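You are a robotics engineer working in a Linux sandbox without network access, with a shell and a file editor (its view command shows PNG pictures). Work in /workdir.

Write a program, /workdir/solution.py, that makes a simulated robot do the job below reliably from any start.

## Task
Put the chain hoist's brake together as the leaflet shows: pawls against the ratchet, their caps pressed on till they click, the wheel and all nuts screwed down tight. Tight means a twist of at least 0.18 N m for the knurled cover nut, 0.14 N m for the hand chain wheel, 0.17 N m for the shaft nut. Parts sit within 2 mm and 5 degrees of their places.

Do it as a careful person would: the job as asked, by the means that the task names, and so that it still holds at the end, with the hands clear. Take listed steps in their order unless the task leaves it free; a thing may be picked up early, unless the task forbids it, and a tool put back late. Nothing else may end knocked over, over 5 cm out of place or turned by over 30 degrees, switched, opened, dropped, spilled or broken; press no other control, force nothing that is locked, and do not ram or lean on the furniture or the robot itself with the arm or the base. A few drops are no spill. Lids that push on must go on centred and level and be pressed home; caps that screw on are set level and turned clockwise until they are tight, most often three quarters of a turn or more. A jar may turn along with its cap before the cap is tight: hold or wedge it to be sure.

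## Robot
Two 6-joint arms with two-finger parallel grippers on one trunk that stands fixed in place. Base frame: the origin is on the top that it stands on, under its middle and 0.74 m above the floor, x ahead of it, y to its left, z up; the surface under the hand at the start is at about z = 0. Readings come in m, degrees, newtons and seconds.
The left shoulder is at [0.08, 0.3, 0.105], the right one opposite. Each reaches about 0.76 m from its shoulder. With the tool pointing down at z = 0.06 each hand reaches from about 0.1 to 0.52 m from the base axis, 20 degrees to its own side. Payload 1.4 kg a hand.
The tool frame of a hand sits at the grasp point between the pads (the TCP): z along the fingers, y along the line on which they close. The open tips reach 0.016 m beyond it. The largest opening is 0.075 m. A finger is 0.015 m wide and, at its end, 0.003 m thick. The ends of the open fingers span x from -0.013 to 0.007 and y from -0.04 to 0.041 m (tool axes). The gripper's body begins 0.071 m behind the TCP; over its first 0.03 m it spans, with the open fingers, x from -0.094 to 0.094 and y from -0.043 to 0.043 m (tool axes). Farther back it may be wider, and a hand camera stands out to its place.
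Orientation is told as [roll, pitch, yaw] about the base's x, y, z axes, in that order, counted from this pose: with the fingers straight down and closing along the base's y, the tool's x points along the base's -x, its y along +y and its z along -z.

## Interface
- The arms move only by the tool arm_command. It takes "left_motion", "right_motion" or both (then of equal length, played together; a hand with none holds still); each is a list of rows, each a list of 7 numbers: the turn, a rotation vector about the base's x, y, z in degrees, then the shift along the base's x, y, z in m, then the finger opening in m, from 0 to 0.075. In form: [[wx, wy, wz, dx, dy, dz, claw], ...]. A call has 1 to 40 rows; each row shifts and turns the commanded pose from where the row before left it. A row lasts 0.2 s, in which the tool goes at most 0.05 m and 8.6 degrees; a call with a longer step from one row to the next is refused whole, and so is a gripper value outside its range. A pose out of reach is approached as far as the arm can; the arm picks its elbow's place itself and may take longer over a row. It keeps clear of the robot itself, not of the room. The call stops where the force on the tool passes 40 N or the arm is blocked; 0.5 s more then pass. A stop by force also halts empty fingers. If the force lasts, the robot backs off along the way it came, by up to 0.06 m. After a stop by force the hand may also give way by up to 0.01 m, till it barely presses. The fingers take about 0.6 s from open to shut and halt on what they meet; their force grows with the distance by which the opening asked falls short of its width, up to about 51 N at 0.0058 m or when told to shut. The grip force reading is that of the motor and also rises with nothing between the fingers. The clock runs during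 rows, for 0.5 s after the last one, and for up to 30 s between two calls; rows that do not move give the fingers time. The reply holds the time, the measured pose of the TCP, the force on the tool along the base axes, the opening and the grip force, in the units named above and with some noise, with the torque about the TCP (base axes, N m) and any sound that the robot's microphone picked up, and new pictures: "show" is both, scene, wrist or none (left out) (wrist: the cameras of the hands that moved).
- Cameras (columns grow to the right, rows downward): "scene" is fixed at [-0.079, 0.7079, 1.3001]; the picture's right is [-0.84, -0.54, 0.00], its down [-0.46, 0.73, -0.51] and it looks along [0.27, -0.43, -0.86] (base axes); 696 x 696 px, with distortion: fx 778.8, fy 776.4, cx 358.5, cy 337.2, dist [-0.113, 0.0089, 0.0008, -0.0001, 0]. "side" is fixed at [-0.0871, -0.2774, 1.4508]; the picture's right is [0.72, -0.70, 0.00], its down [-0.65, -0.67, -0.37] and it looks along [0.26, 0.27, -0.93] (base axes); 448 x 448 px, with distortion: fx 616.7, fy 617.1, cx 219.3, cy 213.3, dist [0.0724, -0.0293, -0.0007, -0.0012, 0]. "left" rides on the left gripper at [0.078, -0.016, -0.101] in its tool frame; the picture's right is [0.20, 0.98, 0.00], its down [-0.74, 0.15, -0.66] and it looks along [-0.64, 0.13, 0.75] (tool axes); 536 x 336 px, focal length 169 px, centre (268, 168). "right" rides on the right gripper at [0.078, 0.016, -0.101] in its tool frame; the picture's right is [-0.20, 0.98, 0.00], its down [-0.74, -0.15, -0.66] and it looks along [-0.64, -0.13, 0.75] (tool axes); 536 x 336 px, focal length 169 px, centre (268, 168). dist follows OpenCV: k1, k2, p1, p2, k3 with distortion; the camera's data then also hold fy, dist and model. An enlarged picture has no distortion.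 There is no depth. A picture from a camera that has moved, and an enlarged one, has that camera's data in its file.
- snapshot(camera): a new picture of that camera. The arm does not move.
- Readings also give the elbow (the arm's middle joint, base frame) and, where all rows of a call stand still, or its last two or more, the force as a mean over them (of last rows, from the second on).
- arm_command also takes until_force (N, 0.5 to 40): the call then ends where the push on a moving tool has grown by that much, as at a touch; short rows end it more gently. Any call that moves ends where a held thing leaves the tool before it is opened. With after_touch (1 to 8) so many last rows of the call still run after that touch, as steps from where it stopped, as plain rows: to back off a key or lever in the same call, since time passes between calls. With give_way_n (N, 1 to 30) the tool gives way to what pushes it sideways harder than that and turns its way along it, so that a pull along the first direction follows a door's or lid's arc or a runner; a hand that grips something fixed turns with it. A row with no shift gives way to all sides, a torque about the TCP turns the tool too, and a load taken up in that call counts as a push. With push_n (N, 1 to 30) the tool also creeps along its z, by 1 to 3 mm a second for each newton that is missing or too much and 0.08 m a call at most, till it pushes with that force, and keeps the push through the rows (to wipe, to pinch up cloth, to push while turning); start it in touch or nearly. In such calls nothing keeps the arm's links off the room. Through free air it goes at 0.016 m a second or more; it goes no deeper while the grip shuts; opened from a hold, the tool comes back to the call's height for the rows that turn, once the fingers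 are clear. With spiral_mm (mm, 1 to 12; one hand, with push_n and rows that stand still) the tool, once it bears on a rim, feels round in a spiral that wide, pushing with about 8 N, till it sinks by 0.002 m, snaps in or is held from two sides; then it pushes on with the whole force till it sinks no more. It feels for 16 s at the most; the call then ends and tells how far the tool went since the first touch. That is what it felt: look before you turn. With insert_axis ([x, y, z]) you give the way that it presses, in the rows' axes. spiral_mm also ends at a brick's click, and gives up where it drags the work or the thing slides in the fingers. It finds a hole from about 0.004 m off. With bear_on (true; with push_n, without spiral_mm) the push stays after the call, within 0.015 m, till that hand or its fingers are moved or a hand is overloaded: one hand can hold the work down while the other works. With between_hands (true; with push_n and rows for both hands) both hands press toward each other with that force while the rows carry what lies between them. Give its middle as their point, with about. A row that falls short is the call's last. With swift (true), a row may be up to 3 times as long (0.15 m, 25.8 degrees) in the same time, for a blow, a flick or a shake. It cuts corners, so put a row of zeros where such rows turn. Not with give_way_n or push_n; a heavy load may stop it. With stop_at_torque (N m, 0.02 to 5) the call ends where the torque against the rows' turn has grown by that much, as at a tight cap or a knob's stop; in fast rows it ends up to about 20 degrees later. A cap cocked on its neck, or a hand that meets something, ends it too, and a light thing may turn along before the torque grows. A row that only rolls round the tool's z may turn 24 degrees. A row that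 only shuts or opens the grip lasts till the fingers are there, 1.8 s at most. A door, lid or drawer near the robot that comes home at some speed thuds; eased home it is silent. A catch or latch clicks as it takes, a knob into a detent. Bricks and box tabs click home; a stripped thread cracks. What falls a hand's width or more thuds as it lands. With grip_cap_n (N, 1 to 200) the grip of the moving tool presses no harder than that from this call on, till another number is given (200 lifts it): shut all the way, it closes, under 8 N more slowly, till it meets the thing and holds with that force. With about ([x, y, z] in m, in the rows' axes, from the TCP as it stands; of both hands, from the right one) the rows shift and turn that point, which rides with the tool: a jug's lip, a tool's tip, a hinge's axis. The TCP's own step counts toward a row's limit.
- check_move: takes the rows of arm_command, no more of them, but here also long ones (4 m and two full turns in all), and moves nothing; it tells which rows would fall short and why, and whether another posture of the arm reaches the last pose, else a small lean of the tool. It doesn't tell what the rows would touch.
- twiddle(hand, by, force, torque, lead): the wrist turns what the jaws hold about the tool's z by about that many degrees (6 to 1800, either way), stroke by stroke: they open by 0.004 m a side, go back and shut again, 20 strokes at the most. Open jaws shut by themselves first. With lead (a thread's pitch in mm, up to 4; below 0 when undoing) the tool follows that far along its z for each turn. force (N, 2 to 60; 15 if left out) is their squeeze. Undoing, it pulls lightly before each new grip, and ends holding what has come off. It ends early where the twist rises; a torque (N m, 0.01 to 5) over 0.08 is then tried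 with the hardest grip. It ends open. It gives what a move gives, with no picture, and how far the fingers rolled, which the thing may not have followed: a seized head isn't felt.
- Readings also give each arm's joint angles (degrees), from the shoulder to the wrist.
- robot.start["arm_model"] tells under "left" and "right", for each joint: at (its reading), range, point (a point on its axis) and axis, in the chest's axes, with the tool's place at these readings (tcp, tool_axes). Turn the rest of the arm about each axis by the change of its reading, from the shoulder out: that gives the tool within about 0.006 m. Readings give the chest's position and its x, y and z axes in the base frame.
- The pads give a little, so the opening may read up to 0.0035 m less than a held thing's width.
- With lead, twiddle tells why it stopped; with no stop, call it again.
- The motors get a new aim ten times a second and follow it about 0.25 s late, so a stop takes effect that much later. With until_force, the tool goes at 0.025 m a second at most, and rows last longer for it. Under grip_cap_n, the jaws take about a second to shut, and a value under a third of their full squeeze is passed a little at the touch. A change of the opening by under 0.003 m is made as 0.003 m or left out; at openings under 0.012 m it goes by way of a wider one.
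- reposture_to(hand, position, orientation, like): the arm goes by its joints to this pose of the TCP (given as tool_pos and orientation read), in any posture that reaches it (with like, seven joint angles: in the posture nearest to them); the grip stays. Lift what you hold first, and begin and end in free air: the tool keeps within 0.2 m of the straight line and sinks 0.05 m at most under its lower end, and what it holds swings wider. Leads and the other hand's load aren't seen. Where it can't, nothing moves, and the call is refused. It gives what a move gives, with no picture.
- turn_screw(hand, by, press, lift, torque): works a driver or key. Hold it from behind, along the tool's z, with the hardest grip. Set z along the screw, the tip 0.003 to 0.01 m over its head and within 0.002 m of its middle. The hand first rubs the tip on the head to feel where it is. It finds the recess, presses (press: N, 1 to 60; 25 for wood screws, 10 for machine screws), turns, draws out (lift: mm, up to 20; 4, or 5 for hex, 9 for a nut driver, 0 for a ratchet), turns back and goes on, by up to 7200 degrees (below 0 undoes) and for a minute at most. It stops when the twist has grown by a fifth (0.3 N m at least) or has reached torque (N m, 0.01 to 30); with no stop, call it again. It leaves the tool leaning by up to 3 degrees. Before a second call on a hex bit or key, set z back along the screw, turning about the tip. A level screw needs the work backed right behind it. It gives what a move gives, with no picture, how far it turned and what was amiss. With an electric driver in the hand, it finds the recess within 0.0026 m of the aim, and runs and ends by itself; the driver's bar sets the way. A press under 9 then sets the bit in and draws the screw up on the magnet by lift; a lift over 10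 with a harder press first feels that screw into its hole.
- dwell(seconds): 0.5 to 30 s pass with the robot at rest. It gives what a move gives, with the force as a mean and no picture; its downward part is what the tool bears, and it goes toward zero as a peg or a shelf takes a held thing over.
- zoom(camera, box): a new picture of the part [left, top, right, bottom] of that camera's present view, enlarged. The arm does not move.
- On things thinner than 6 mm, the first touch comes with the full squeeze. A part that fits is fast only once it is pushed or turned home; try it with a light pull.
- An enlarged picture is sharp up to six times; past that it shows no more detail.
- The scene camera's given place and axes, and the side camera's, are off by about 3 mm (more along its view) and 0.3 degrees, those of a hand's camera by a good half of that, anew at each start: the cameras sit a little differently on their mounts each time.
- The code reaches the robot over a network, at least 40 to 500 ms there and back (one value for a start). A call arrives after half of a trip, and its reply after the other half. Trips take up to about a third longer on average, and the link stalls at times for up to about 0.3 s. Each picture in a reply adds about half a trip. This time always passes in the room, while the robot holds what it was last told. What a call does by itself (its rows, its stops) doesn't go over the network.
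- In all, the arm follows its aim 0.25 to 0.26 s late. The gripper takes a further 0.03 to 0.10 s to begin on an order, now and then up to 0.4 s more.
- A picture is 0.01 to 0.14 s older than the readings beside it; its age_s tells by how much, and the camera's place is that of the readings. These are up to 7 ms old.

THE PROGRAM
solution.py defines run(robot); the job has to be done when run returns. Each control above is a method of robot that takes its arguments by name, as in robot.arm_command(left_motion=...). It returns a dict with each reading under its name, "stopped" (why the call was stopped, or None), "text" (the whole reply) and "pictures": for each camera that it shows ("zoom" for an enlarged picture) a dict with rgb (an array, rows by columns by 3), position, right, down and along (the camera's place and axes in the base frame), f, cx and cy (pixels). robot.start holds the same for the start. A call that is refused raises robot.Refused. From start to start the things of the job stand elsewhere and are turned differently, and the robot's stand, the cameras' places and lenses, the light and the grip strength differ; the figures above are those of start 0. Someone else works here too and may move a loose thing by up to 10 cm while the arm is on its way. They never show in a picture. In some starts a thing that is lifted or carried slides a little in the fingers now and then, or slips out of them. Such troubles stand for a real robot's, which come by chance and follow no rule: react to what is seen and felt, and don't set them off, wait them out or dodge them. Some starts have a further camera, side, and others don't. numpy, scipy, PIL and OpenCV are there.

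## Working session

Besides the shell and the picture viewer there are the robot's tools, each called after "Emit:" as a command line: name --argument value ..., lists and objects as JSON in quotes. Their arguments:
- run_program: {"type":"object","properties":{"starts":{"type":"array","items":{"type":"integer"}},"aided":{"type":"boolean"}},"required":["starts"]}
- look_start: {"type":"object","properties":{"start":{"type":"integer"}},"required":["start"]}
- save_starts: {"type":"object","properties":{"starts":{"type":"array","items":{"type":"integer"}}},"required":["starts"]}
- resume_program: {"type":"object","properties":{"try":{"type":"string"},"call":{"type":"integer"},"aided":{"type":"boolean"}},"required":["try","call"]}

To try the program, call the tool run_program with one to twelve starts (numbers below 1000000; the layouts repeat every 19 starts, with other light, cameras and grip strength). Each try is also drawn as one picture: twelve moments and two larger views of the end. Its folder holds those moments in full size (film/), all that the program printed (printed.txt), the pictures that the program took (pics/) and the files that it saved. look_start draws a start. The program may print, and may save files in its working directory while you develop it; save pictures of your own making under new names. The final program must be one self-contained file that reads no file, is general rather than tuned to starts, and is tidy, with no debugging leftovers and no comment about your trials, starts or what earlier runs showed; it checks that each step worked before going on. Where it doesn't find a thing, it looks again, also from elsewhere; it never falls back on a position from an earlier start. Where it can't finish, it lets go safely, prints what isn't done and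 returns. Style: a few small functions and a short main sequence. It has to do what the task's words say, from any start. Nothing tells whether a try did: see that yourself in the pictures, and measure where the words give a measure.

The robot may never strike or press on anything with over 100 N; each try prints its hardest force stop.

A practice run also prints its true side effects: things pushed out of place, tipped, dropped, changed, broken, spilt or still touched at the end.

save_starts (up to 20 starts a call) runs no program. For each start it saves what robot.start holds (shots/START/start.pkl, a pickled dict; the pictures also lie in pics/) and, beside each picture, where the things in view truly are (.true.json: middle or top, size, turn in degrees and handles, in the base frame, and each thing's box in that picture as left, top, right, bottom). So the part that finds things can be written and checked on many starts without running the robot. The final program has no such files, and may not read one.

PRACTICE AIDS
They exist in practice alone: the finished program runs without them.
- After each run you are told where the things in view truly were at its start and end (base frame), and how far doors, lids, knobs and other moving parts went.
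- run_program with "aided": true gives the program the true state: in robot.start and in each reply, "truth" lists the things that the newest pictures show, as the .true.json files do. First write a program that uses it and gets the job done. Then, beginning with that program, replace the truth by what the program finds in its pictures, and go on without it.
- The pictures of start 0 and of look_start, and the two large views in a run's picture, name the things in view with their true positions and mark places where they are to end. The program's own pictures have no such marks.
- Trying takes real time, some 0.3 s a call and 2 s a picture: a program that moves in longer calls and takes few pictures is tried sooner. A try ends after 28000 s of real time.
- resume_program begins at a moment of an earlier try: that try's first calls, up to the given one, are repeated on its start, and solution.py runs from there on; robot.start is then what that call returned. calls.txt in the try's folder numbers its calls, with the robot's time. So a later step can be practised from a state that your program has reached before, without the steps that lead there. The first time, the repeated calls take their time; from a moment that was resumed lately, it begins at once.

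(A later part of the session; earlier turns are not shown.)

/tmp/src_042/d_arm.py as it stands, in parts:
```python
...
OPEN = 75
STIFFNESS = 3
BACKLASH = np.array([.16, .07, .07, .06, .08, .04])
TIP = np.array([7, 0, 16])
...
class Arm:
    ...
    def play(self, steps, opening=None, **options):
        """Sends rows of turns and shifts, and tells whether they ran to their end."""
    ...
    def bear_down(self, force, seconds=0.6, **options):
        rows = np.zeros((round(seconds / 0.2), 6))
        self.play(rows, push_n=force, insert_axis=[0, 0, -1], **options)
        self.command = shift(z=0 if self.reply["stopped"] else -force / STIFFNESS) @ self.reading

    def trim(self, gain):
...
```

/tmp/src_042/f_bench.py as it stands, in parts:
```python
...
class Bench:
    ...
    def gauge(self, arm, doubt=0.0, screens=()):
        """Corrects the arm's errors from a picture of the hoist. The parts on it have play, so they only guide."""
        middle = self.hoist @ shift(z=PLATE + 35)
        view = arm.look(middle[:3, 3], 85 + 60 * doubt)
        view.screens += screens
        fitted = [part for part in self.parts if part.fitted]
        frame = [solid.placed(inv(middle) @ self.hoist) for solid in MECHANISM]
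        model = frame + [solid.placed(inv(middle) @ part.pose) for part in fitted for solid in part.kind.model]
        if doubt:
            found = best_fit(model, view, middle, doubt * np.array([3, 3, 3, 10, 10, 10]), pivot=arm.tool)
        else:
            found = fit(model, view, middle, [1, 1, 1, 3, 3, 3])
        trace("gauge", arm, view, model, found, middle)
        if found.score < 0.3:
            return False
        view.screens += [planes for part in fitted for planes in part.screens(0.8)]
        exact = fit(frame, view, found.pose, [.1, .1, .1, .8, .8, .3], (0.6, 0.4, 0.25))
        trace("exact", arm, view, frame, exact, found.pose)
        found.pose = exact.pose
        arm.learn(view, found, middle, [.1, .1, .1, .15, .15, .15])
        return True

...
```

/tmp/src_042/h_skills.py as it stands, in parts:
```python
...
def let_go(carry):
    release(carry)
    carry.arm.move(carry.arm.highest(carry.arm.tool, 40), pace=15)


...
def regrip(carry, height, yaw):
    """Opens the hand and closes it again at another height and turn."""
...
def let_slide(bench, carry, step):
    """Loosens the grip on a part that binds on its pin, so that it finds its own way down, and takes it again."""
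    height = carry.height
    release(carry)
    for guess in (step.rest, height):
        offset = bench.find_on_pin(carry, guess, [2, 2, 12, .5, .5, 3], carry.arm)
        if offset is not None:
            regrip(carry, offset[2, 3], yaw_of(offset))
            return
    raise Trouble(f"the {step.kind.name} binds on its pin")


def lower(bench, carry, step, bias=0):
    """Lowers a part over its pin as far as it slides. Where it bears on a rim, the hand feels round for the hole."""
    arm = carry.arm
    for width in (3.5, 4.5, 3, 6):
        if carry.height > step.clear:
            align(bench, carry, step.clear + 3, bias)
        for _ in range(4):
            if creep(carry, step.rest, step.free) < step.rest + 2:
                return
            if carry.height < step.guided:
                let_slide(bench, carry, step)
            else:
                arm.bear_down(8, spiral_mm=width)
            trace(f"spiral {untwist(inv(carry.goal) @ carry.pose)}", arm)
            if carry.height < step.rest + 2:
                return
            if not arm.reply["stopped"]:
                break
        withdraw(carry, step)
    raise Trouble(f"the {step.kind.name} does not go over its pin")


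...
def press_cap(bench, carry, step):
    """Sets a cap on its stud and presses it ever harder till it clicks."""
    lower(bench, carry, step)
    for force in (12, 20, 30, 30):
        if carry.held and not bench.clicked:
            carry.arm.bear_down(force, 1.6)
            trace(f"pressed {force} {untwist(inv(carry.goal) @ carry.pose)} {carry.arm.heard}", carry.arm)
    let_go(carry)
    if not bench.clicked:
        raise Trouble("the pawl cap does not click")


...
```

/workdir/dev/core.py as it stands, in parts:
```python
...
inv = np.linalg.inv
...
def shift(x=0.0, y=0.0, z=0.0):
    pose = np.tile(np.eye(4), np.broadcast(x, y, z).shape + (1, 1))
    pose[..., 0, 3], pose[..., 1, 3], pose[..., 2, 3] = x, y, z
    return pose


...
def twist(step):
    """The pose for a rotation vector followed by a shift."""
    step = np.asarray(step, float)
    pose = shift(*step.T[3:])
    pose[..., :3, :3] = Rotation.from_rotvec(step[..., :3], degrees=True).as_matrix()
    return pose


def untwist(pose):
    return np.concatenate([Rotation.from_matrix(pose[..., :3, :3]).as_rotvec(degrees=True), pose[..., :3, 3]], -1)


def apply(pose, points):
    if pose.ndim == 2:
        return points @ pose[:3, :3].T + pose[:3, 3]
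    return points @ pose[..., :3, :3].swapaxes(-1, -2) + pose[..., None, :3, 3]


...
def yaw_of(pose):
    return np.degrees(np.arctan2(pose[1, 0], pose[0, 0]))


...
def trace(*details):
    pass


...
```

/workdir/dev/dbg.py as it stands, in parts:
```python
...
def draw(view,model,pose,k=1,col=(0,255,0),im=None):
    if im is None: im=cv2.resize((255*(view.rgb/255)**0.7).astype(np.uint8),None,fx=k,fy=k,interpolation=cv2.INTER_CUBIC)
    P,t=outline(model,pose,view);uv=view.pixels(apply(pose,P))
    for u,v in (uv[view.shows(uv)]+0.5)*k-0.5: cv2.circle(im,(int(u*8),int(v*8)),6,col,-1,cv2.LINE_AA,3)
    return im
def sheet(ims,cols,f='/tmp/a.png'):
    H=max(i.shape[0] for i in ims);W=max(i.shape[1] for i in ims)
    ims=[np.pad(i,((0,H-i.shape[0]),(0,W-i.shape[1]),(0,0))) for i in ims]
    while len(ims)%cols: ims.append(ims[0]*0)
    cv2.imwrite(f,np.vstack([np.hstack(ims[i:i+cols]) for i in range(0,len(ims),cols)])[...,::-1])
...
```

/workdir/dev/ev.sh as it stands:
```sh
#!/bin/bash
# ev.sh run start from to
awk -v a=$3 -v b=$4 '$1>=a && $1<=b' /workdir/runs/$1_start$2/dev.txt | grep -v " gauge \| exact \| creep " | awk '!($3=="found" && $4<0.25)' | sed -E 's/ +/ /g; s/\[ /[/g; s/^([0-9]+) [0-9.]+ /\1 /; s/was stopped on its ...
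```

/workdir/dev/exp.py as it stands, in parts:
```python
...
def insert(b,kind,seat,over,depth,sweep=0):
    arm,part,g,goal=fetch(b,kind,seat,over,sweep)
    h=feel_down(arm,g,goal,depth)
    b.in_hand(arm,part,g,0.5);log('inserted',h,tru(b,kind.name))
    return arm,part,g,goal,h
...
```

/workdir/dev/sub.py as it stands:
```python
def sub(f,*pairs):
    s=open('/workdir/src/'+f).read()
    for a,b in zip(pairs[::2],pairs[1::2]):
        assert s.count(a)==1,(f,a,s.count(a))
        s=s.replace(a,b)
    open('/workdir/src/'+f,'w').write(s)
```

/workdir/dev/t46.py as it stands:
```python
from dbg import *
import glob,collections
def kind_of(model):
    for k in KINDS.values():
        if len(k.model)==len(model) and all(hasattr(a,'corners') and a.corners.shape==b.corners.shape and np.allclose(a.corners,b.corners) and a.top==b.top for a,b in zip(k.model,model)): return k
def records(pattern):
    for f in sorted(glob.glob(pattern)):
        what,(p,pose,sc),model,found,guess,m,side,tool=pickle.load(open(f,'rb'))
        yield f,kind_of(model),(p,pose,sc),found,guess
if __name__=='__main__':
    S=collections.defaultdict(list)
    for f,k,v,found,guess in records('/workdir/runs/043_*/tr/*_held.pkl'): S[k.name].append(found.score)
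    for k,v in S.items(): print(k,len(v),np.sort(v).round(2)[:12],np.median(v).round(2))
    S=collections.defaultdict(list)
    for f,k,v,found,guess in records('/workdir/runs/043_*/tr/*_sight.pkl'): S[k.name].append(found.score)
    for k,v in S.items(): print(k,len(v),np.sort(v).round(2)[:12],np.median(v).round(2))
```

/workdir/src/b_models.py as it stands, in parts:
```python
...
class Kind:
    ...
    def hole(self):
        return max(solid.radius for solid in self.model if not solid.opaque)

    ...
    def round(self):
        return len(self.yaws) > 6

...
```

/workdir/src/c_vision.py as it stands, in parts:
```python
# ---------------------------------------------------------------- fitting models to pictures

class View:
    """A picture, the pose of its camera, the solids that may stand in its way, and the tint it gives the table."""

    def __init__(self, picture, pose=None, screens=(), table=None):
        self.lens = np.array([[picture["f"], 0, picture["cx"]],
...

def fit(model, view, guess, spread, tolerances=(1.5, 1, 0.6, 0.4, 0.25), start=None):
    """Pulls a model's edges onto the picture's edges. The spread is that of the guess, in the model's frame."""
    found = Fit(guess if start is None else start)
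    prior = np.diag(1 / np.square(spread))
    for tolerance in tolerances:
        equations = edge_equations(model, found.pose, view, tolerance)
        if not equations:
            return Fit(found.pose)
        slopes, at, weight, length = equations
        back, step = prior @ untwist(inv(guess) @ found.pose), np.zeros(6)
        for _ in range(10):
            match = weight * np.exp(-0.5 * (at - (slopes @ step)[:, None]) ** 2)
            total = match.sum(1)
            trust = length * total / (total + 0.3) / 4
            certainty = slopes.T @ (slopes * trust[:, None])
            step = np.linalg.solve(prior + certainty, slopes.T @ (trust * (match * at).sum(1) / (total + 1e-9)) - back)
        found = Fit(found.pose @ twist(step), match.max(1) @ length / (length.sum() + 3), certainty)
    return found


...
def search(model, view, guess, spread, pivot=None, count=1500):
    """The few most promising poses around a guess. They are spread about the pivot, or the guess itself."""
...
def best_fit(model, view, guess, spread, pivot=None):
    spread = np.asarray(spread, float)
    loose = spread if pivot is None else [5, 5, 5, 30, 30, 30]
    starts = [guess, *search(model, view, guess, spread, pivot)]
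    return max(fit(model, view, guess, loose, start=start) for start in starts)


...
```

```bash
cd /workdir/dev; export OMP_NUM_THREADS=1; python3 - <<'E'
from t46 import *
ims=[]
for n in ('0398','0400','0448'):
  for f,k,(p,pose,sc),found,guess in records(f'/workdir/runs/043_start151/tr/{n}_held.pkl'):
    v=View(p,pose,sc,0);ims.append(draw(v,k.model,guess,1))
    for tol in ((1.5,1,.6,.4,.25),(.6,.4,.25),(.25,)):
        r=fit(k.model,v,guess,[3,3,5,2,2,2],tol);print(n,tol,round(r.score,2),untwist(inv(guess)@r.pose))
    R=[fit(k.model,v,guess,[3,3,5,2,2,2],(.8,.5,.25),start=guess@twist(random.normal(size=6)*[3,3,0,2,2,2])) for _ in range(40)]
    print(np.sort([r.score for r in R]).round(2)[::-1][:20]);r=max(R);print(untwist(inv(guess)@r.pose));ims.append(draw(v,k.model,r.pose,1))
    print('eye',apply(inv(guess),pose[:3,3]))
sheet(ims,2)
E
```

```text
0398 (1.5, 1, 0.6, 0.4, 0.25) 0.76 [ 0.25  0.26 -0.04 -0.54  0.22  0.78]
0398 (0.6, 0.4, 0.25) 0.76 [ 0.24  0.24  0.03 -0.53  0.23  0.79]
0398 (0.25,) 0.44 [ 0.73  1.49 -0.03 -0.98 -0.07  0.2 ]
[0.77 0.77 0.76 0.76 0.76 0.76 0.76 0.76 0.76 0.76 0.76 0.76 0.76 0.76 0.76 0.76 0.76 0.76 0.76 0.76]
[ 0.23  0.25  0.23 -0.52  0.23  0.79]
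eye [121.06  18.46  64.72]
0400 (1.5, 1, 0.6, 0.4, 0.25) 0.48 [-0.48  2.95 -0.69  1.8   0.48 -0.37]
0400 (0.6, 0.4, 0.25) 0.69 [-0.15 -0.05  0.04 -0.06 -0.01 -0.05]
0400 (0.25,) 0.69 [-0.15 -0.05  0.02 -0.07 -0.01 -0.05]
[0.69 0.69 0.69 0.68 0.68 0.68 0.68 0.68 0.68 0.68 0.68 0.68 0.68 0.68 0.68 0.68 0.68 0.68 0.67 0.55]
[-0.15 -0.06  0.04 -0.07 -0.01 -0.05]
eye [121.31  18.52  64.41]
0448 (1.5, 1, 0.6, 0.4, 0.25) 0.44 [ 0.23 -0.97  1.05 -1.95  0.4   0.27]
0448 (0.6, 0.4, 0.25) 0.33 [ 1.31  0.34 -0.46  0.14 -1.    0.36]
0448 (0.25,) 0.36 [-0.8   0.56 -0.03 -0.21  0.18  0.04]
[0.74 0.74 0.74 0.74 0.74 0.74 0.46 0.46 0.45 0.45 0.45 0.45 0.45 0.45 0.45 0.45 0.44 0.44 0.44 0.44]
[ 1.6  -4.1   0.37 -3.22 -0.69  0.58]
eye [102.72  57.39  75.45]
```

View /tmp/a.png

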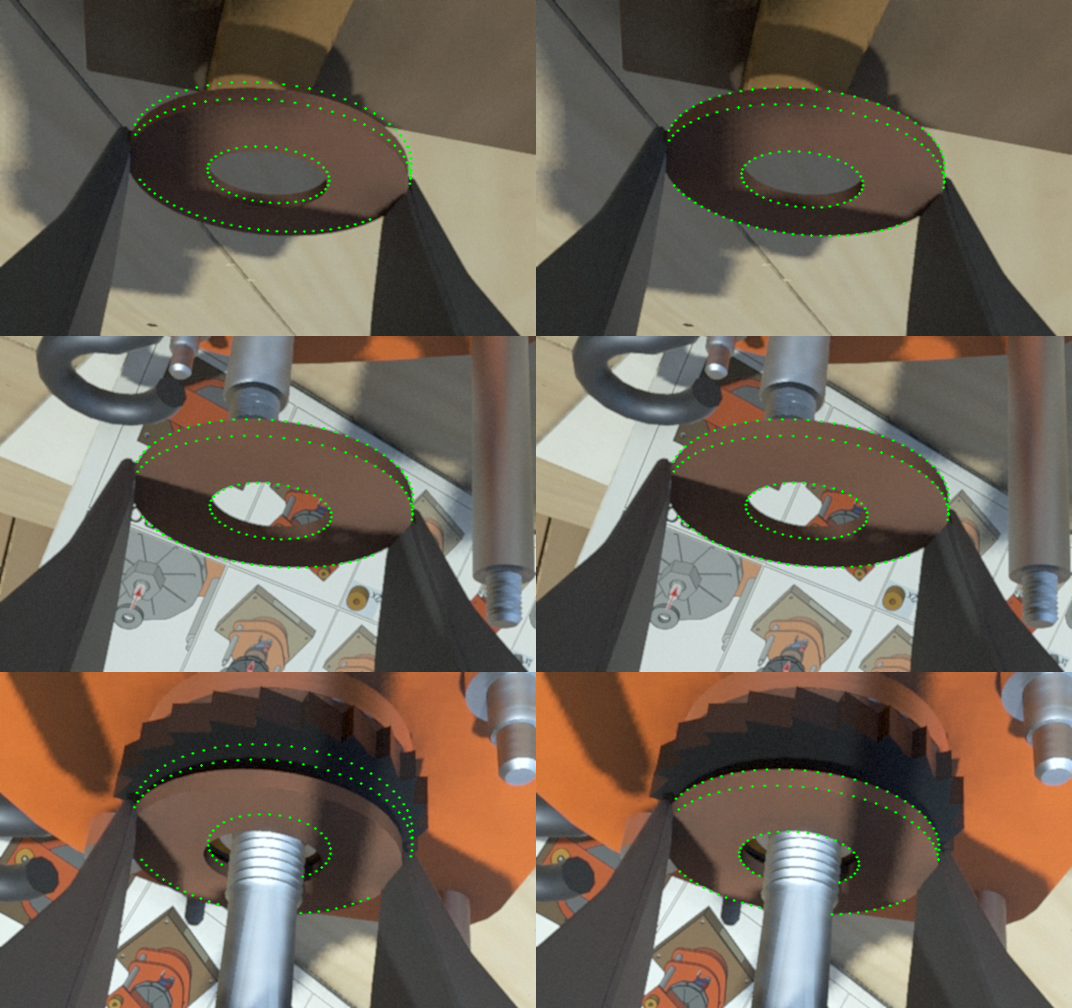

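```bash
cd /workdir/dev; export OMP_NUM_THREADS=1; cat /tmp/t43b.txt /tmp/t43.time; cat > t47.py <<'E'
from t46 import *
C,Fn=(1.5,1,.6,.4,.25),(.7,.4,.25)
out=[]
for f,k,(p,pose,sc),found,guess in [*records('/workdir/runs/043_*/tr/*_held.pkl'),*records('/workdir/runs/043_*/tr/*_sight.pkl')]:
    if found.score>0.7 and random.random()<0.7: continue
    v=View(p,pose,sc,0);sp=np.array([3,3,5,2,2,2.]) if 'held' in f else np.array([2,2,5,3,3,2.])
    starts=[guess,*search(k.model,v,guess,sp)]
    a=[fit(k.model,v,guess,sp,C,s).score for s in starts];b=[fit(k.model,v,guess,sp,Fn,s).score for s in starts]
    c=[fit(k.model,v,guess,sp,Fn,guess@twist(random.normal(size=6)*sp*0.8)).score for s in range(10)]
    out.append((max(a),max(b),max(a[:1]+b),max(a+b),max(a[:1]+b+c[:5]),max(a+b+c)))
    if max(out[-1])-min(out[-1])>0.06: print(f[-27:],k.name,np.round(out[-1],2),flush=True)
out=np.array(out);print(len(out),(out<out.max(1,keepdims=True)-0.06).sum(0))
E
time python3 t47.py
```

```text
0 []
3_start145/tr/0324_held.pkl pawl [0.   0.   0.   0.   0.   0.34]
3_start148/tr/0683_held.pkl check washer [0.35 0.3  0.35 0.35 0.38 0.38]
3_start150/tr/0951_held.pkl wheel guard [0.59 0.81 0.81 0.81 0.81 0.81]
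3_start151/tr/0400_held.pkl friction disc [0.48 0.69 0.69 0.69 0.69 0.69]
3_start151/tr/0448_held.pkl friction disc [0.44 0.74 0.74 0.74 0.75 0.75]
3_start151/tr/0480_held.pkl friction disc [0.48 0.72 0.72 0.72 0.72 0.72]
3_start151/tr/0521_held.pkl friction disc [0.45 0.75 0.75 0.75 0.75 0.75]
3_start151/tr/0790_held.pkl hand chain wheel [0.36 0.62 0.62 0.62 0.62 0.62]
_start145/tr/0544_sight.pkl pawl cap [0.52 0.85 0.85 0.85 0.85 0.85]
_start151/tr/0466_sight.pkl friction disc [0.46 0.81 0.81 0.81 0.81 0.81]
_start151/tr/0498_sight.pkl friction disc [0.46 0.81 0.81 0.81 0.81 0.81]
330 [10  2  1  1  1  0]
real	2m29.736s
user	2m27.150s
sys	0m1.154s
```

```bash
cd /workdir; cat /tmp/t43b.txt /tmp/t43.time; pgrep -af t43; cat > /tmp/e3.py <<'E'
import sys; sys.path.insert(0,'/workdir/dev')
from sub import sub
sub('c_vision.py','''def fit(model, view, guess, spread, tolerances=(1.5, 1, 0.6, 0.4, 0.25), start=None):''','''def fit(model, view, guess, spread, tolerances=COARSE, start=None):''',
'''    starts = [guess, *search(model, view, guess, spread, pivot)]
    return max(fit(model, view, guess, loose, start=start) for start in starts)
''','''    starts = search(model, view, guess, spread, pivot)
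    trials = [(COARSE, guess), (COARSE, starts[0]), *((FINE, start) for start in starts)]
    return max(fit(model, view, guess, loose, *trial) for trial in trials)
''','''# ---------------------------------------------------------------- fitting models to pictures

''','''# ---------------------------------------------------------------- fitting models to pictures

COARSE, FINE = (1.5, 1, 0.6, 0.4, 0.25), (0.65, 0.4, 0.25)


''')
sub('f_bench.py','''[.1, .1, .1, .8, .8, .3], (0.6, 0.4, 0.25))''','''[.1, .1, .1, .8, .8, .3], FINE)''')
E
python3 /tmp/e3.py; python3 dev/build.py; dev/ev.sh 043 147 80 100 200;  grep -n "^8[5-9] \|^9[0-4] " runs/043_start147/moves.txt | cut -c1-250
```

```text
0 []
1 ['0FALSE wheel guard 0.62', '0FALSE pawl cap 0.55', 'miss pawl cap 0.52', '0FALSE knurled cover nut 0.77', '0FALSE knurled cover nut 0.77']
2 ['miss knurled cover nut 0.33', 'miss knurled cover nut 0.33']
3 []
4 []
90 spiral [10.48 -2.29 -1.18 -0.03 -1.94 -3.36] left w 20.6 None
94 TROUBLE the left arm is kept from its way brake hub [([0.36, -0.15, 0.094], -159.0, 0, [0.085, 0.103])]
123:85 141.3 l 2 [0.0, 0.0, -0.0, -0.0, -0.1, -3.4] 0.0 {} -> [351.3, -158.6, 148.1] F [2.9, -5.8, 0.2] M [0.06, 0.0, 0.01] w 20.7 59.3 
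125:86 142.8 l 3 [0.0, 0.0, -0.0, -0.0, -0.1, -3.7] 0.0 {} -> [350.8, -158.7, 146.3] F [0.3, 0.1, -1.4] M [0.02, 0.02, -0.03] w 20.7 58.7 
127:87 144.1 l 2 [0.0, 0.0, -0.0, -0.0, -0.0, -1.8] 0.0 {} -> [351.2, -158.5, 144.7] F [1.9, -3.9, 2.1] M [0.1, 0.02, 0.0] w 20.7 58.2 
129:88 145.1 l 1 [0.0, 0.0, -0.0, -0.0, -0.0, -1.6] 0.0 {} -> [351.0, -158.8, 142.6] F [1.1, -4.5, 0.9] M [0.08, 0.03, -0.03] w 20.7 59.0 
131:89 146.2 l 1 [0.0, 0.0, -0.0, -0.0, -0.0, -1.2] 0.0 {} -> [350.9, -158.9, 142.1] F [1.6, -4.3, 0.3] M [0.07, 0.01, -0.02] w 20.7 58.6 
133:90 164.7 l 3 [0.0, 0.0, 0.0, 0.0, 0.0, 0.0] 0.0 {'push_n': 8, 'insert_axis': [0, 0, -1], 'spiral_mm': 3.5} -> [349.5, -152.3, 123.0] F [1.2, -7.9, 7.8] M [0.21, -0.23, 0.1] w 20.6 59.3 the left tool went since the first touch: [-0.0009, 0.0026, -
135:91 166.2 l 3 [9.6, 4.7, -0.3, 2.6, -7.2, 5.3] 0.0 {} -> [350.4, -156.1, 120.7] F [-1.1, 2.6, 6.6] M [-0.23, 0.0, -0.21] w 20.6 59.5 
136:92 167.5 l 1 [0.0, 0.0, 0.0, 0.0, 0.0, 0.0] 28.0 {} -> [350.1, -154.3, 119.2] F [-0.7, -0.3, 6.9] M [-0.06, 0.06, -0.09] w 27.7 1.1 
137:93 169.1 l 3 [1.8, 1.2, 1.2, -1.0, 6.8, 34.0] 28.0 {} -> [338.8, -125.8, 133.7] F [-2.6, 4.6, -3.0] M [-0.1, 0.0, -0.05] w 27.5 0.1 
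```

```bash
cd /workdir; sed -n '/^90 164/p' runs/043_start147/moves.txt | cut -c150-700; dev/ev.sh 043 148 676 712 160;  grep "^69[0-8] " runs/043_start148/moves.txt | cut -c1-420; dev/ev.sh 043 150 470 500 160;  grep "^47[6-9] \|^48[0-5] " runs/043_start150/moves.txt | cut -c1-200
```

```text
8] M [0.21, -0.23, 0.1] w 20.6 59.3 the left tool went since the first touch: [-0.0009, 0.0026, -0.0006]
676 aligned [0.07 0.21 -0.21 0.03 0.63 17.28] left w 24.4 None
680 spiral [1.13 1.94 -0.18 -2.21 1.01 8.36] left w 23.4 None
683 held left 0.35 [359.23 51.93 161.26]
684 held left 0.59 [359.89 49.64 166.69]
689 aligned [0.03 -0.71 -0.23 0.06 -0.62 15.61] left w 23.1 None
692 spiral [4.4 4.1 -1.02 0.65 -0.52 4.82] left w 22.9 stopped in row 3 (left hand): it sank and bears again, or is held from
694 spiral [8.41 13.04 -1.08 4.81 -1.1 0.55] left w 22.9 None
698 TROUBLE the left arm is kept from its way check washer [([0.36, 0.05, 0.146], 156.0, 0, [0.144, 0.148])]
705 sight left 0.76 [358.35 50.37 143.84]
705 SEAT 0.76 [0.1 0.17 -1.83 0.67 0.3 -0.16]
706 REGRIP check washer left 2.2 tilt 30
690 1132.3 l 2 [0.0, 0.0, -0.0, -0.0, -0.0, -3.5] 0.0 {} -> [345.0, 49.9, 186.4] F [-1.4, 1.5, 6.1] M [0.11, 0.04, 0.05] w 23.1 55.9 
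691 1133.4 l 2 [0.0, 0.0, -0.0, -0.0, -0.0, -3.2] 0.0 {} -> [344.8, 49.6, 185.6] F [-3.4, 5.1, 10.1] M [0.16, 0.12, 0.01] w 23.1 55.8 
692 1140.9 l 3 [0.0, 0.0, 0.0, 0.0, 0.0, 0.0] 0.0 {'push_n': 8, 'insert_axis': [0, 0, -1], 'spiral_mm': 4.5} -> [343.7, 52.8, 179.0] F [-0.1, 0.2, 1.9] M [0.01, -0.09, 0.01] w 22.9 56.5 the left tool went since the first touch: [-0.0008, 0.0009, -0.0088] stopped in row 3 (left hand): it sank and bears again, or is held from two sides; the commanded pose is now the measured one
693 1142.2 l 3 [0.0, 0.0, -0.0, -0.0, -0.0, -3.6] 0.0 {} -> [343.4, 52.6, 178.1] F [-6.4, 5.5, 5.9] M [0.12, -0.06, 0.06] w 22.9 55.9 
694 1159.3 l 3 [0.0, 0.0, 0.0, 0.0, 0.0, 0.0] 0.0 {'push_n': 8, 'insert_axis': [0, 0, -1], 'spiral_mm': 4.5} -> [335.1, 53.7, 174.4] F [7.8, -6.5, 4.9] M [-0.08, -0.12, 0.06] w 22.9 55.7 the left tool went since the first touch: [-0.0026, 0.0014, -0.0029]
695 1160.6 l 3 [8.3, 13.2, 0.9, 10.6, -4.1, 2.8] 0.0 {} -> [343.4, 48.6, 170.5] F [-11.1, 13.0, 19.4] M [0.28, -0.31, -0.03] w 22.9 56.0 
696 1162.2 l 1 [0.0, 0.0, 0.0, 0.0, 0.0, 0.0] 32.0 {} -> [345.1, 46.2, 168.1] F [-4.0, 1.4, 14.6] M [0.88, -0.17, 0.39] w 31.7 0.1 
697 1163.5 l 3 [0.4, 1.2, -1.2, -0.5, -2.0, 33.4] 32.0 {} -> [325.8, 56.0, 171.9] F [-2.8, 0.7, -3.2] M [0.0, -0.1, 0.02] w 32.0 0.1 
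476 sight left 0.82 [111.19 -196.67 0.06]
485 TROUBLE the left arm does not get to where it is sent pawl cap [([0.113, -0.195, 0.006], 115.0, 0, [0.0, 0.012]), ([0.407, 0.05, 0.107], -158.0, 0, [0.102, 
492 found 0.7 [119.59 -198.5 0.19] pawl cap scene
494 inspect left 0.77 [113.43 -195.6 0.13] 0.33
497 inspect right 0.63 [113.12 -198.33 1.41] 0.66
499 FETCH pawl cap left 6.0 tilt 30 sweep 0
477 668.8 l 2 [-0.7, 0.3, -0.2, 0.3, -1.0, 12.0] 26.9 {} -> [121.7, -195.8, 47.8] F [-0.6, 1.3, -1.5] M [-0.03, -0.03, 0.03] w 26.9 0.0 
478 670.3 l 4 [0.8, -0.2, 0.4, -3.0, 0.3, -12.5] 26.9 {} -> [118.5, -194.5, 43.6] F [-0.1, 1.7, 0.5] M [0.03, 0.03, -0.03] w 26.9 0.0 left hand out of reach, approached as far as the arm can: row 4 (r
479 671.4 l 2 [-1.2, 0.2, -0.6, 3.9, -0.0, 11.5] 26.9 {} -> [123.8, -194.6, 51.5] F [-1.1, 0.0, -2.0] M [-0.05, -0.08, 0.04] w 26.9 0.0 
480 672.9 l 4 [1.3, -0.4, 0.6, -4.7, 0.6, -15.2] 26.9 {} -> [119.7, -193.9, 41.7] F [0.8, -0.3, 1.2] M [0.05, 0.03, 0.0] w 26.9 0.0 
481 674.1 l 2 [-1.4, 0.5, -0.8, 4.7, -0.7, 15.5] 26.9 {} -> [124.5, -195.6, 52.3] F [-0.4, 0.4, -2.6] M [-0.01, -0.01, 0.05] w 26.9 0.2 
482 675.8 l 5 [1.7, -0.5, 0.9, -6.4, 0.8, -17.9] 26.9 {} -> [118.9, -193.6, 41.8] F [1.0, -2.0, 1.2] M [0.04, 0.03, -0.04] w 26.9 0.0 
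483 676.9 l 2 [-2.0, 0.5, -1.0, 7.0, -1.1, 18.2] 26.9 {} -> [126.3, -196.2, 56.0] F [1.3, -7.6, 0.0] M [0.05, 0.01, 0.07] w 26.9 0.2 
484 678.8 l 6 [2.2, -0.6, 1.1, -8.1, 1.0, -20.6] 26.9 {} -> [118.4, -194.7, 44.5] F [0.6, -1.0, 0.6] M [0.07, 0.01, -0.01] w 26.9 0.0 left hand out of reach, approached as far as the arm can: row 6 (r
```

```bash
cd /workdir; cat /tmp/t43b.txt | tail -8; python3 - <<'E'
import re,glob,numpy as np
np.set_printoptions(precision=0,suppress=True)
for f in sorted(glob.glob('runs/04[13]_*/moves.txt')):
    L=[l for l in open(f) if l[0].isdigit()]
    for i,l in enumerate(L):
        if 'spiral_mm' in l and 'stopped in' not in l:
            P=lambda l:np.array(eval(re.search(r'-> (\[.*?\])',l)[1]));C=lambda l:np.array(eval(re.search(r'(\[.*?\])',l)[1]));F=lambda l:np.array(eval(re.search(r'F (\[.*?\])',l)[1]))
            tot=np.zeros(6);fm=0
            for m in L[i+1:i+8]:
                tot+=C(m);fm=max(fm,np.linalg.norm(F(m)))
                if 'stopped in' in m or 'push_n' in m: tot=None;break
                if tot[5]>12: break
            print(f[5:18],l.split()[0],'moved',P(l)-P(L[i-1]),'F',F(l),'then' ,None if tot is None else (tot[:3],'offset',P(m)-P(l)-tot[3:],round(fm)))
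E
```

```text
0 []
1 ['0FALSE wheel guard 0.62', '0FALSE pawl cap 0.55', 'miss pawl cap 0.52', '0FALSE knurled cover nut 0.77', '0FALSE knurled cover nut 0.77']
2 ['miss knurled cover nut 0.33', 'miss knurled cover nut 0.33']
3 []
4 []
5 []
041_start10/m 1334 moved [ -5.  -2. -11.] F [5. 5. 3.] then (array([-13.,  10.,   1.]), 'offset', array([-17., -16., -22.]), 4)
041_start10/m 1594 moved [ 1.  2. -3.] F [-6.  3.  8.] then (array([ 1.,  1., -1.]), 'offset', array([ 8.,  0., -2.]), 22)
041_start12/m 133 moved [ 1.  1. -2.] F [-3.  2.  8.] then (array([ 3.,  4., -0.]), 'offset', array([-9., 10., -9.]), 6)
041_start12/m 168 moved [  2.   0. -15.] F [-8.  6. 10.] then (array([ 0.,  0., -0.]), 'offset', array([ 7., -2., -5.]), 8)
041_start12/m 594 moved [-1. -0. -1.] F [-3.  4.  8.] then (array([1., 1., 0.]), 'offset', array([-3.,  2., -5.]), 5)
041_start14/m 260 moved [-0.  0. -2.] F [-5. -2. 12.] then (array([-1.,  2.,  0.]), 'offset', array([-1., -1., -6.]), 5)
041_start14/m 292 moved [-0.  0. -2.] F [-1. -2.  8.] then (array([ 1., -5., -0.]), 'offset', array([-3., -0., -3.]), 7)
041_start14/m 502 moved [  0.  -2. -10.] F [-1. -0.  8.] then (array([0., 1., 6.]), 'offset', array([ 0., -2., -3.]), 8)
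041_start14/m 748 moved [ 1.  0. -7.] F [ 1. -0.  9.] then None
041_start15/m 105 moved [ -2.  -0. -15.] F [-3.  3.  5.] then (array([2., 4., 0.]), 'offset', array([-6.,  5., -8.]), 4)
041_start4/mo 430 moved [ 1. -2. -1.] F [ 2.  2. 12.] then (array([-0.,  1.,  0.]), 'offset', array([-1., -1., -5.]), 7)
041_start4/mo 448 moved [ 1. -3. -0.] F [ 1.  3. 11.] then (array([-2.,  0.,  0.]), 'offset', array([ 3., -4., -3.]), 6)
041_start6/mo 959 moved [ 1.  0. -2.] F [-1.  0. 12.] then (array([ 3.,  3., -0.]), 'offset', array([ -6.,   6., -11.]), 6)
043_start141/ 155 moved [  0.  -1. -11.] F [-5.  6.  9.] then (array([2., 2., 0.]), 'offset', array([-4., -0., -9.]), 8)
043_start141/ 283 moved [ -1.   0. -16.] F [ 0. -0.  8.] then (array([2., 2., 0.]), 'offset', array([ -4.,   7., -10.]), 8)
043_start141/ 406 moved [-0. -1. -1.] F [ 2.  1. 12.] then (array([-2.,  2.,  0.]), 'offset', array([-4., -5., -5.]), 4)
043_start143/ 83 moved [-1. -0. -8.] F [ 2. -0.  8.] then (array([ 2.,  3., -0.]), 'offset', array([-7.,  2., -7.]), 3)
043_start143/ 125 moved [-1.  0. -0.] F [ 2.  2. 13.] then (array([3., 6., 0.]), 'offset', array([-10.,   5., -10.]), 5)
043_start143/ 344 moved [-1.  3. -2.] F [-2. -8.  7.] then (array([-1.,  2.,  0.]), 'offset', array([-2.,  2., -6.]), 9)
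043_start145/ 88 moved [ -0.  -2. -11.] F [ 0.  1. 13.] then (array([ 1.,  2., -0.]), 'offset', array([ 0., -0., -4.]), 6)
043_start145/ 137 moved [-0. -0. -6.] F [-6.  2.  9.] then (array([ 1.,  2., -0.]), 'offset', array([-0.,  0., -6.]), 6)
043_start145/ 224 moved [ 1.  1. -8.] F [-4.  1.  6.] then (array([ 5.,  6., -0.]), 'offset', array([-10.,   9.,  -9.]), 5)
043_start145/ 379 moved [-1. -1. -1.] F [-4.  5. 10.] then (array([-1.,  1.,  0.]), 'offset', array([ 1., -3., -7.]), 7)
043_start145/ 392 moved [-0. -2. -2.] F [-2.  4. 10.] then (array([-0.,  3.,  0.]), 'offset', array([-6., -1., -9.]), 9)
043_start145/ 459 moved [-0.  0. -0.] F [-1.  3.  4.] then (array([1., 2., 0.]), 'offset', array([-4.,  5., -7.]), 2)
043_start147/ 90 moved [ -1.   7. -19.] F [ 1. -8.  8.] then (array([11.,  6.,  1.]), 'offset', array([-12.,  27., -29.]), 7)
043_start147/ 261 moved [ 0.  1. -3.] F [-2. -2. 10.] then (array([ 0.,  1., -0.]), 'offset', array([ 1.,  2., -4.]), 6)
043_start147/ 285 moved [ 0. -2. -0.] F [3. 1. 5.] then (array([-2.,  2.,  0.]), 'offset', array([-6., -5., -4.]), 5)
043_start147/ 413 moved [ 1. -3. -4.] F [-5.  9.  5.] then (array([0., 0., 0.]), 'offset', array([-0., -3., -4.]), 9)
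043_start147/ 484 moved [ 1. -2. -1.] F [ 2.  1. 12.] then (array([-2.,  1.,  0.]), 'offset', array([-0., -2., -5.]), 6)
043_start147/ 790 moved [ 0. -2. -2.] F [ 1.  1. 11.] then (array([-1.,  4., -0.]), 'offset', array([-11.,  -5.,  -8.]), 6)
043_start148/ 298 moved [-2. -1. -7.] F [ 0. -0. 10.] then (array([ 0.,  3., -1.]), 'offset', array([-8.,  5., -8.]), 6)
043_start148/ 680 moved [ 1. -1. -4.] F [-0. -0. 10.] then (array([1., 2., 0.]), 'offset', array([-0., -0., -7.]), 6)
043_start148/ 694 moved [-8.  1. -4.] F [ 8. -6.  5.] then (array([ 9., 14., -0.]), 'offset', array([-19.,   8., -39.]), 26)
043_start149/ 253 moved [ 0.  1. -4.] F [-2.  1.  6.] then (array([ 2.,  2., -0.]), 'offset', array([-4.,  2., -6.]), 6)
043_start150/ 88 moved [-0. -0. -2.] F [ 1. -1. 13.] then (array([3., 3., 0.]), 'offset', array([ -7.,   7., -10.]), 7)
043_start150/ 164 moved [ 1.  1. -7.] F [-5.  2.  8.] then (array([ 2.,  1., -0.]), 'offset', array([ 0.,  0., -6.]), 6)
043_start150/ 346 moved [-0. -1. -2.] F [ 2.  1. 10.] then (array([-4.,  1.,  0.]), 'offset', array([ 3., -2., -6.]), 8)
043_start151/ 204 moved [-2. -1. -1.] F [1. 2. 4.] then (array([ 1.,  6., -0.]), 'offset', array([-15.,   4., -12.]), 4)
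043_start151/ 243 moved [ 0. -0. -6.] F [-3.  0. 11.] then (array([-2.,  3., -1.]), 'offset', array([-5., -2., -7.]), 5)
043_start151/ 523 moved [-0.  0.  0.] F [-0.  0.  7.] then (array([-2., -0., -0.]), 'offset', array([-2.,  3., -3.]), 5)
043_start151/ 545 moved [-2.  7. -2.] F [-4.  1. 12.] then (array([4., 3., 0.]), 'offset', array([-8.,  7., -9.]), 14)
```

```bash
cd /workdir; cat > /tmp/e4.py <<'E'
import sys; sys.path.insert(0,'/workdir/dev')
from sub import sub
sub('d_arm.py','''        rows = np.zeros((round(seconds / 0.2), 6))
        self.play(rows, push_n=force, insert_axis=[0, 0, -1], **options)
        self.command = shift(z=0 if self.reply["stopped"] else -force / STIFFNESS) @ self.reading
''','''        return self.play(np.zeros((round(seconds / 0.2), 6)), push_n=force, insert_axis=[0, 0, -1], **options)

    def relax(self):
        """Ends a push, which has bent the wrist away from its command. A stop brings the two together again."""
        self.play(np.tile([0, 0, 0, 0, 0, 1.0], (6, 1)), until_force=0.5)
        self.command = self.reading
''','STIFFNESS = 3\n','')
sub('h_skills.py','''def lower(bench, carry, step, bias=0):
    """Lowers a part over its pin as far as it slides. Where it bears on a rim, the hand feels round for the hole."""
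    arm = carry.arm
''','''def feel_round(carry, width):
    """Feels for the hole in a spiral. Gives the height down to which the part was pushed, and whether it sank in."""
    sank, height = not carry.arm.bear_down(8, spiral_mm=width), carry.height
    trace(f"spiral {untwist(inv(carry.goal) @ carry.pose)}", carry.arm)
    if not sank:
        carry.arm.relax()
        trace(f"relaxed {untwist(inv(carry.goal) @ carry.pose)}", carry.arm)
    return height, sank


def lower(bench, carry, step, bias=0):
    """Lowers a part over its pin as far as it slides. Where it bears on a rim, the hand feels round for the hole."""
''','''            if carry.height < step.guided:
                let_slide(bench, carry, step)
            else:
                arm.bear_down(8, spiral_mm=width)
            trace(f"spiral {untwist(inv(carry.goal) @ carry.pose)}", arm)
            if carry.height < step.rest + 2:
                return
            if not arm.reply["stopped"]:
                break
''','''            if carry.height < step.guided:
                height, sank = let_slide(bench, carry, step), False
            else:
                height, sank = feel_round(carry, width)
            if height < step.rest + 2:
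                return
            if not sank:
                break
''','''    """Loosens the grip on a part that binds on its pin, so that it finds its own way down, and takes it again."""
''','''    """Lets a part that binds on its pin find its own way down, takes it again, and gives its new height."""
''','''            regrip(carry, offset[2, 3], yaw_of(offset))
            return
''','''            regrip(carry, offset[2, 3], yaw_of(offset))
            return carry.height
''','''{carry.arm.heard}", carry.arm)
    let_go(carry)
''','''{carry.arm.heard}", carry.arm)
    carry.arm.relax()
    let_go(carry)
''')
E
python3 /tmp/e4.py; python3 dev/build.py; grep -h "pressed" runs/043_*/dev.txt | cut -c1-150; dev/ev.sh 043 145 300 345 140; dev/ev.sh 043 148 376 392 140; python3 dev/m.py 3 536 runs/043_start145/tr/0324_held.jpg runs/043_start148/tr/0379_sight.jpg runs/043_start148/tr/0380_TROUBLE_w.jpg; cat /tmp/t43b.txt
```

```text
468 709.5 pressed 12 [-1.31 -0.13 -0.14  0.28 -0.77 -1.21]  right w 13.6 None
469 712.0 pressed 20 [-1.69 -0.27 -0.13  0.32 -1.01 -3.37] heard: snap right w 13.6 None
502 758.3 pressed 12 [-0.6   0.62 -0.06 -0.18 -0.5  -0.51]  right w 13.6 None
503 760.7 pressed 20 [-0.79  0.7  -0.06 -0.16 -0.29 -3.08] heard: snap right w 13.6 None
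413 688.3 pressed 12 [-0.89 -0.27  0.02 -0.46 -1.69 -1.69]  left w 13.8 None
414 690.9 pressed 20 [-1.28 -0.39  0.05 -0.17 -1.14 -4.  ] heard: snap left w 13.8 None
452 746.0 pressed 12 [-0.95  0.49 -0.05 -0.2  -0.55 -1.89] heard: snap left w 14.1 None
528 872.6 pressed 12 [-0.73  0.15 -0.05 -0.49 -1.06 -1.11]  left w 13.6 None
529 875.0 pressed 20 [-1.33  0.23  0.02 -0.11 -1.03 -3.29] heard: snap left w 13.6 None
579 936.5 pressed 12 [-0.6   0.04  0.13 -0.13 -0.42 -3.32] heard: snap left w 13.6 None
619 988.7 pressed 12 [-0.79  0.22  0.06 -0.05 -0.16 -1.84] heard: snap right w 13.6 None
656 1040.9 pressed 12 [-0.58  0.48 -0.22  0.09 -0.48 -0.07]  right w 13.5 None
657 1043.3 pressed 20 [-0.74  0.61 -0.23  0.19 -0.14 -2.7 ] heard: snap right w 13.5 None
486 818.9 pressed 12 [-1.32 -1.76  0.29  1.17 -0.74 -2.08]  left w 13.8 None
487 821.2 pressed 20 [-1.6  -2.04  0.26  1.17 -1.04 -3.85] heard: snap left w 13.8 None
528 871.8 pressed 12 [-0.9  -0.03  0.17  0.19 -0.66 -1.52]  left w 13.8 None
529 874.1 pressed 20 [-0.9  -0.03  0.17  0.32 -0.35 -4.21] heard: snap left w 13.8 None
470 687.8 pressed 12 [-1.25 -0.49  0.18  0.45 -1.1  -1.38]  left w 13.9 None
471 690.0 pressed 20 [-1.77 -0.46  0.2   0.59 -1.08 -3.27] heard: snap left w 13.6 None
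505 733.2 pressed 12 [ 0.59 -0.28  0.33  0.78  0.77 -1.71]  right w 13.4 None
506 735.4 pressed 20 [ 0.99 -0.6   0.34  0.72  0.62 -3.85] heard: snap right w 13.4 None
546 794.7 pressed 12 [-0.4   0.45 -0.09 -0.33 -0.04 -0.94]  left w 13.6 None
547 797.0 pressed 20 [-0.59  0.67 -0.07 -0.07 -0.08 -4.6 ] heard: snap left w 13.6 None
721 875.7 pressed 12 [ 0.3  -0.9   0.17  1.09  0.73 -2.05]  left w 14.0 None
722 877.9 pressed 20 [ 0.3  -0.93  0.17  0.99  0.72 -4.82] heard: snap left w 13.8 None
756 915.9 pressed 12 [ 0.11  0.49 -0.01 -0.73  0.03 -2.74]  left w 14.0 None
757 918.0 pressed 20 [ 0.16  0.79  0.   -0.18 -0.03 -4.74] heard: snap left w 14.0 None
308 FETCH pawl left 3.0 tilt 30 sweep 0
310 sight left 0.76 [263.21 -97.05 0.95]
316 sight left 0.79 [262.46 -98.59 0.8 ]
320 grip left w 15.6 None
322 held left 0.78 [262.11 -98.97 26.74]
324 held left 0.0 [409.82 46.18 119.29]
325 held left 0.0 [410.05 46.14 119.53]
326 TROUBLE the pawl is not well in the hand pawl [([0.396, 0.056, 0.122], 91.0, 1, [0.118, 0.126]), ([0.235, -0.187, 0.004], -126.0, 0, [0.
339 found 0.5 [569.68 179.03 48.49] pawl scene
342 inspect left 0.64 [570.24 203.35 43.46] 84.11
344 inspect left 0.52 [565.64 206.47 44.56] 101.65
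376 DONE pawl [([0.398, 0.057, 0.097], 92.0, 7, [0.09, 0.103])]
377 FETCH pawl left 2.4 tilt 20 sweep 0
379 sight left 0.16 [195.6 4.61 -0.29]
380 TROUBLE the pawl is not where it was pawl [([0.398, 0.057, 0.097], 92.0, 7, [0.09, 0.103]), ([0.198, -0.106, 0.004], -114.0, 0, [0.0, 0.
387 found 0.3 [160.54 100.29 9.82] pawl scene
390 found 0.29 [318.13 58.11 94.49] pawl side
391 found 0.42 [24.52 34.17 9.38] pawl side
392 found 0.32 [147.78 90.92 10.35] pawl side
0 []
1 ['0FALSE wheel guard 0.62', '0FALSE pawl cap 0.55', 'miss pawl cap 0.52', '0FALSE knurled cover nut 0.77', '0FALSE knurled cover nut 0.77']
2 ['miss knurled cover nut 0.33', 'miss knurled cover nut 0.33']
3 []
4 []
5 []
7 ['miss pawl 0.14', 'miss pawl cap 0.50', 'miss pawl cap 0.50', 'miss shaft nut 0.22']
10 []
```

View /tmp/a.png

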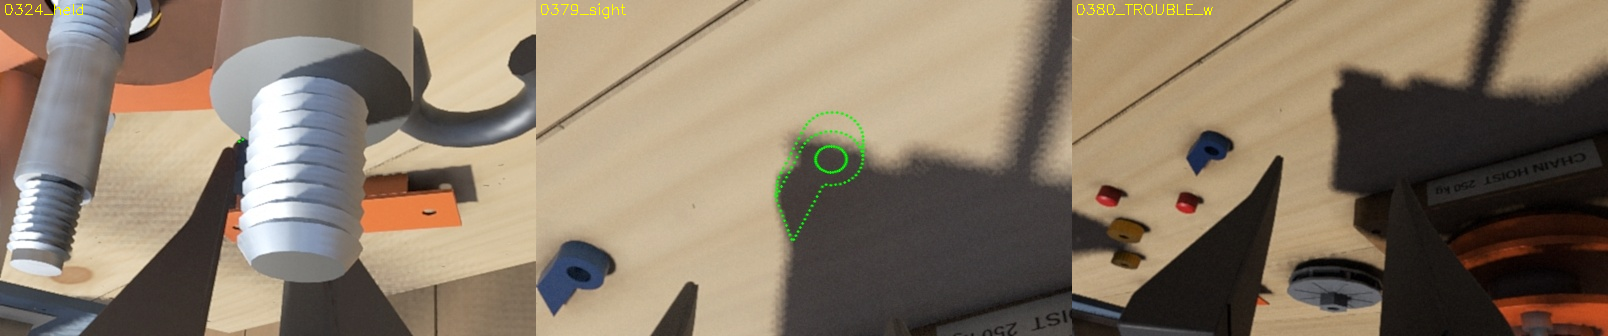

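```bash
cd /workdir; dev/ev.sh 043 145 326 372 140; grep "found.*pawl \(scene\|side\|left\|right\)" runs/043_start148/dev.txt | head -8 | cut -c1-150;  grep -A18 SURVEYED runs/043_start148/dev.txt | grep pawl; dev/ev.sh 043 148 392 420 140; ls runs/043_start148/tr | grep found | head -12
```

```text
326 TROUBLE the pawl is not well in the hand pawl [([0.396, 0.056, 0.122], 91.0, 1, [0.118, 0.126]), ([0.235, -0.187, 0.004], -126.0, 0, [0.
339 found 0.5 [569.68 179.03 48.49] pawl scene
342 inspect left 0.64 [570.24 203.35 43.46] 84.11
344 inspect left 0.52 [565.64 206.47 44.56] 101.65
346 inspect left 0.57 [560.82 198.91 41.42] 82.66
348 inspect left 0.57 [561.56 206.51 38.88] 100.15
350 found 0.76 [480.11 191.47 0.07] pawl side
352 inspect left 0.77 [482.81 192.01 0.04] 0.36
354 inspect left 0.79 [481.49 190.88 -0.52] 0.39
355 FETCH pawl left 2.7 tilt 20 sweep 0
357 sight left 0.78 [482.19 192.15 -0.33]
363 sight left 0.78 [482.18 191.59 0.1 ]
367 grip left w 16.4 None
369 held left 0.76 [480.85 191.05 24.19]
371 held left 0.82 [410.23 50.58 116.54]
35 60.3 found  0.76 [ 0.    0.    5.25  0.28 -1.07  0.  ] [197.36  -4.94   0.  ] pawl scene
36 60.3 found  0.18 [  0.     0.   -27.94 -13.13   0.1    0.  ] [ 597.05 -660.1     0.  ] pawl scene
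37 60.3 found  0.25 [ 0.    0.   11.01  1.67  3.36  0.  ] [ 248.16 -641.95    0.  ] pawl scene
38 60.3 found  0.19 [  0.     0.   -22.35  -8.32   0.63   0.  ] [ 562.26 -660.63    0.  ] pawl scene
39 60.3 found  0.22 [  0.     0.   -41.82 -14.18  -0.12   0.  ] [ 619.52 -659.88    0.  ] pawl scene
40 60.3 found  0.17 [  0.     0.   138.63  16.67   5.95   0.  ] [ 648.63 -640.25    0.  ] pawl scene
53 60.3 found  0.83 [ 0.    0.    4.88 -3.34  0.87  0.  ] [186.45 -14.17   0.  ] pawl side
324 435.1 found  0.81 [  0.34  -0.07 -30.03  -1.44  -0.52  -0.03] [192.7  -39.45  -0.03] pawl scene
58 60.3     pawl [197.36  -4.94   0.  ] -85 err [10.18  9.3 ]
58 60.3     pawl cap [ 204.63 -204.07    0.  ] 28 err [10.63 11.93]
58 60.3     pawl cap [ 238.31 -154.53    0.  ] -32 err [10.31 11.47]
58 60.3     pawl [186.45 -14.17   0.  ] -85 err [-0.72  0.07]
392 found 0.32 [147.78 90.92 10.35] pawl side
394 inspect left 0.25 [35.71 35.79 6.93] 58.95
397 found 0.68 [195.92 -97.65 -0.61] pawl left
399 inspect left 0.72 [194.13 -97.96 1.83] 0.07
402 inspect right 0.77 [191.12 -98.46 1.34] 0.4
404 FETCH pawl left 2.3 tilt 20 sweep 0
406 sight left 0.78 [194.63 -96.17 2.1 ]
416 sight left 0.8 [193.01 -97.12 2.29]
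0004_found.jpg
0004_found.pkl
0005_found.jpg
0005_found.pkl
0006_found.jpg
0006_found.pkl
0007_found.jpg
0007_found.pkl
0008_found.jpg
0008_found.pkl
0009_found.jpg
0009_found.pkl
```

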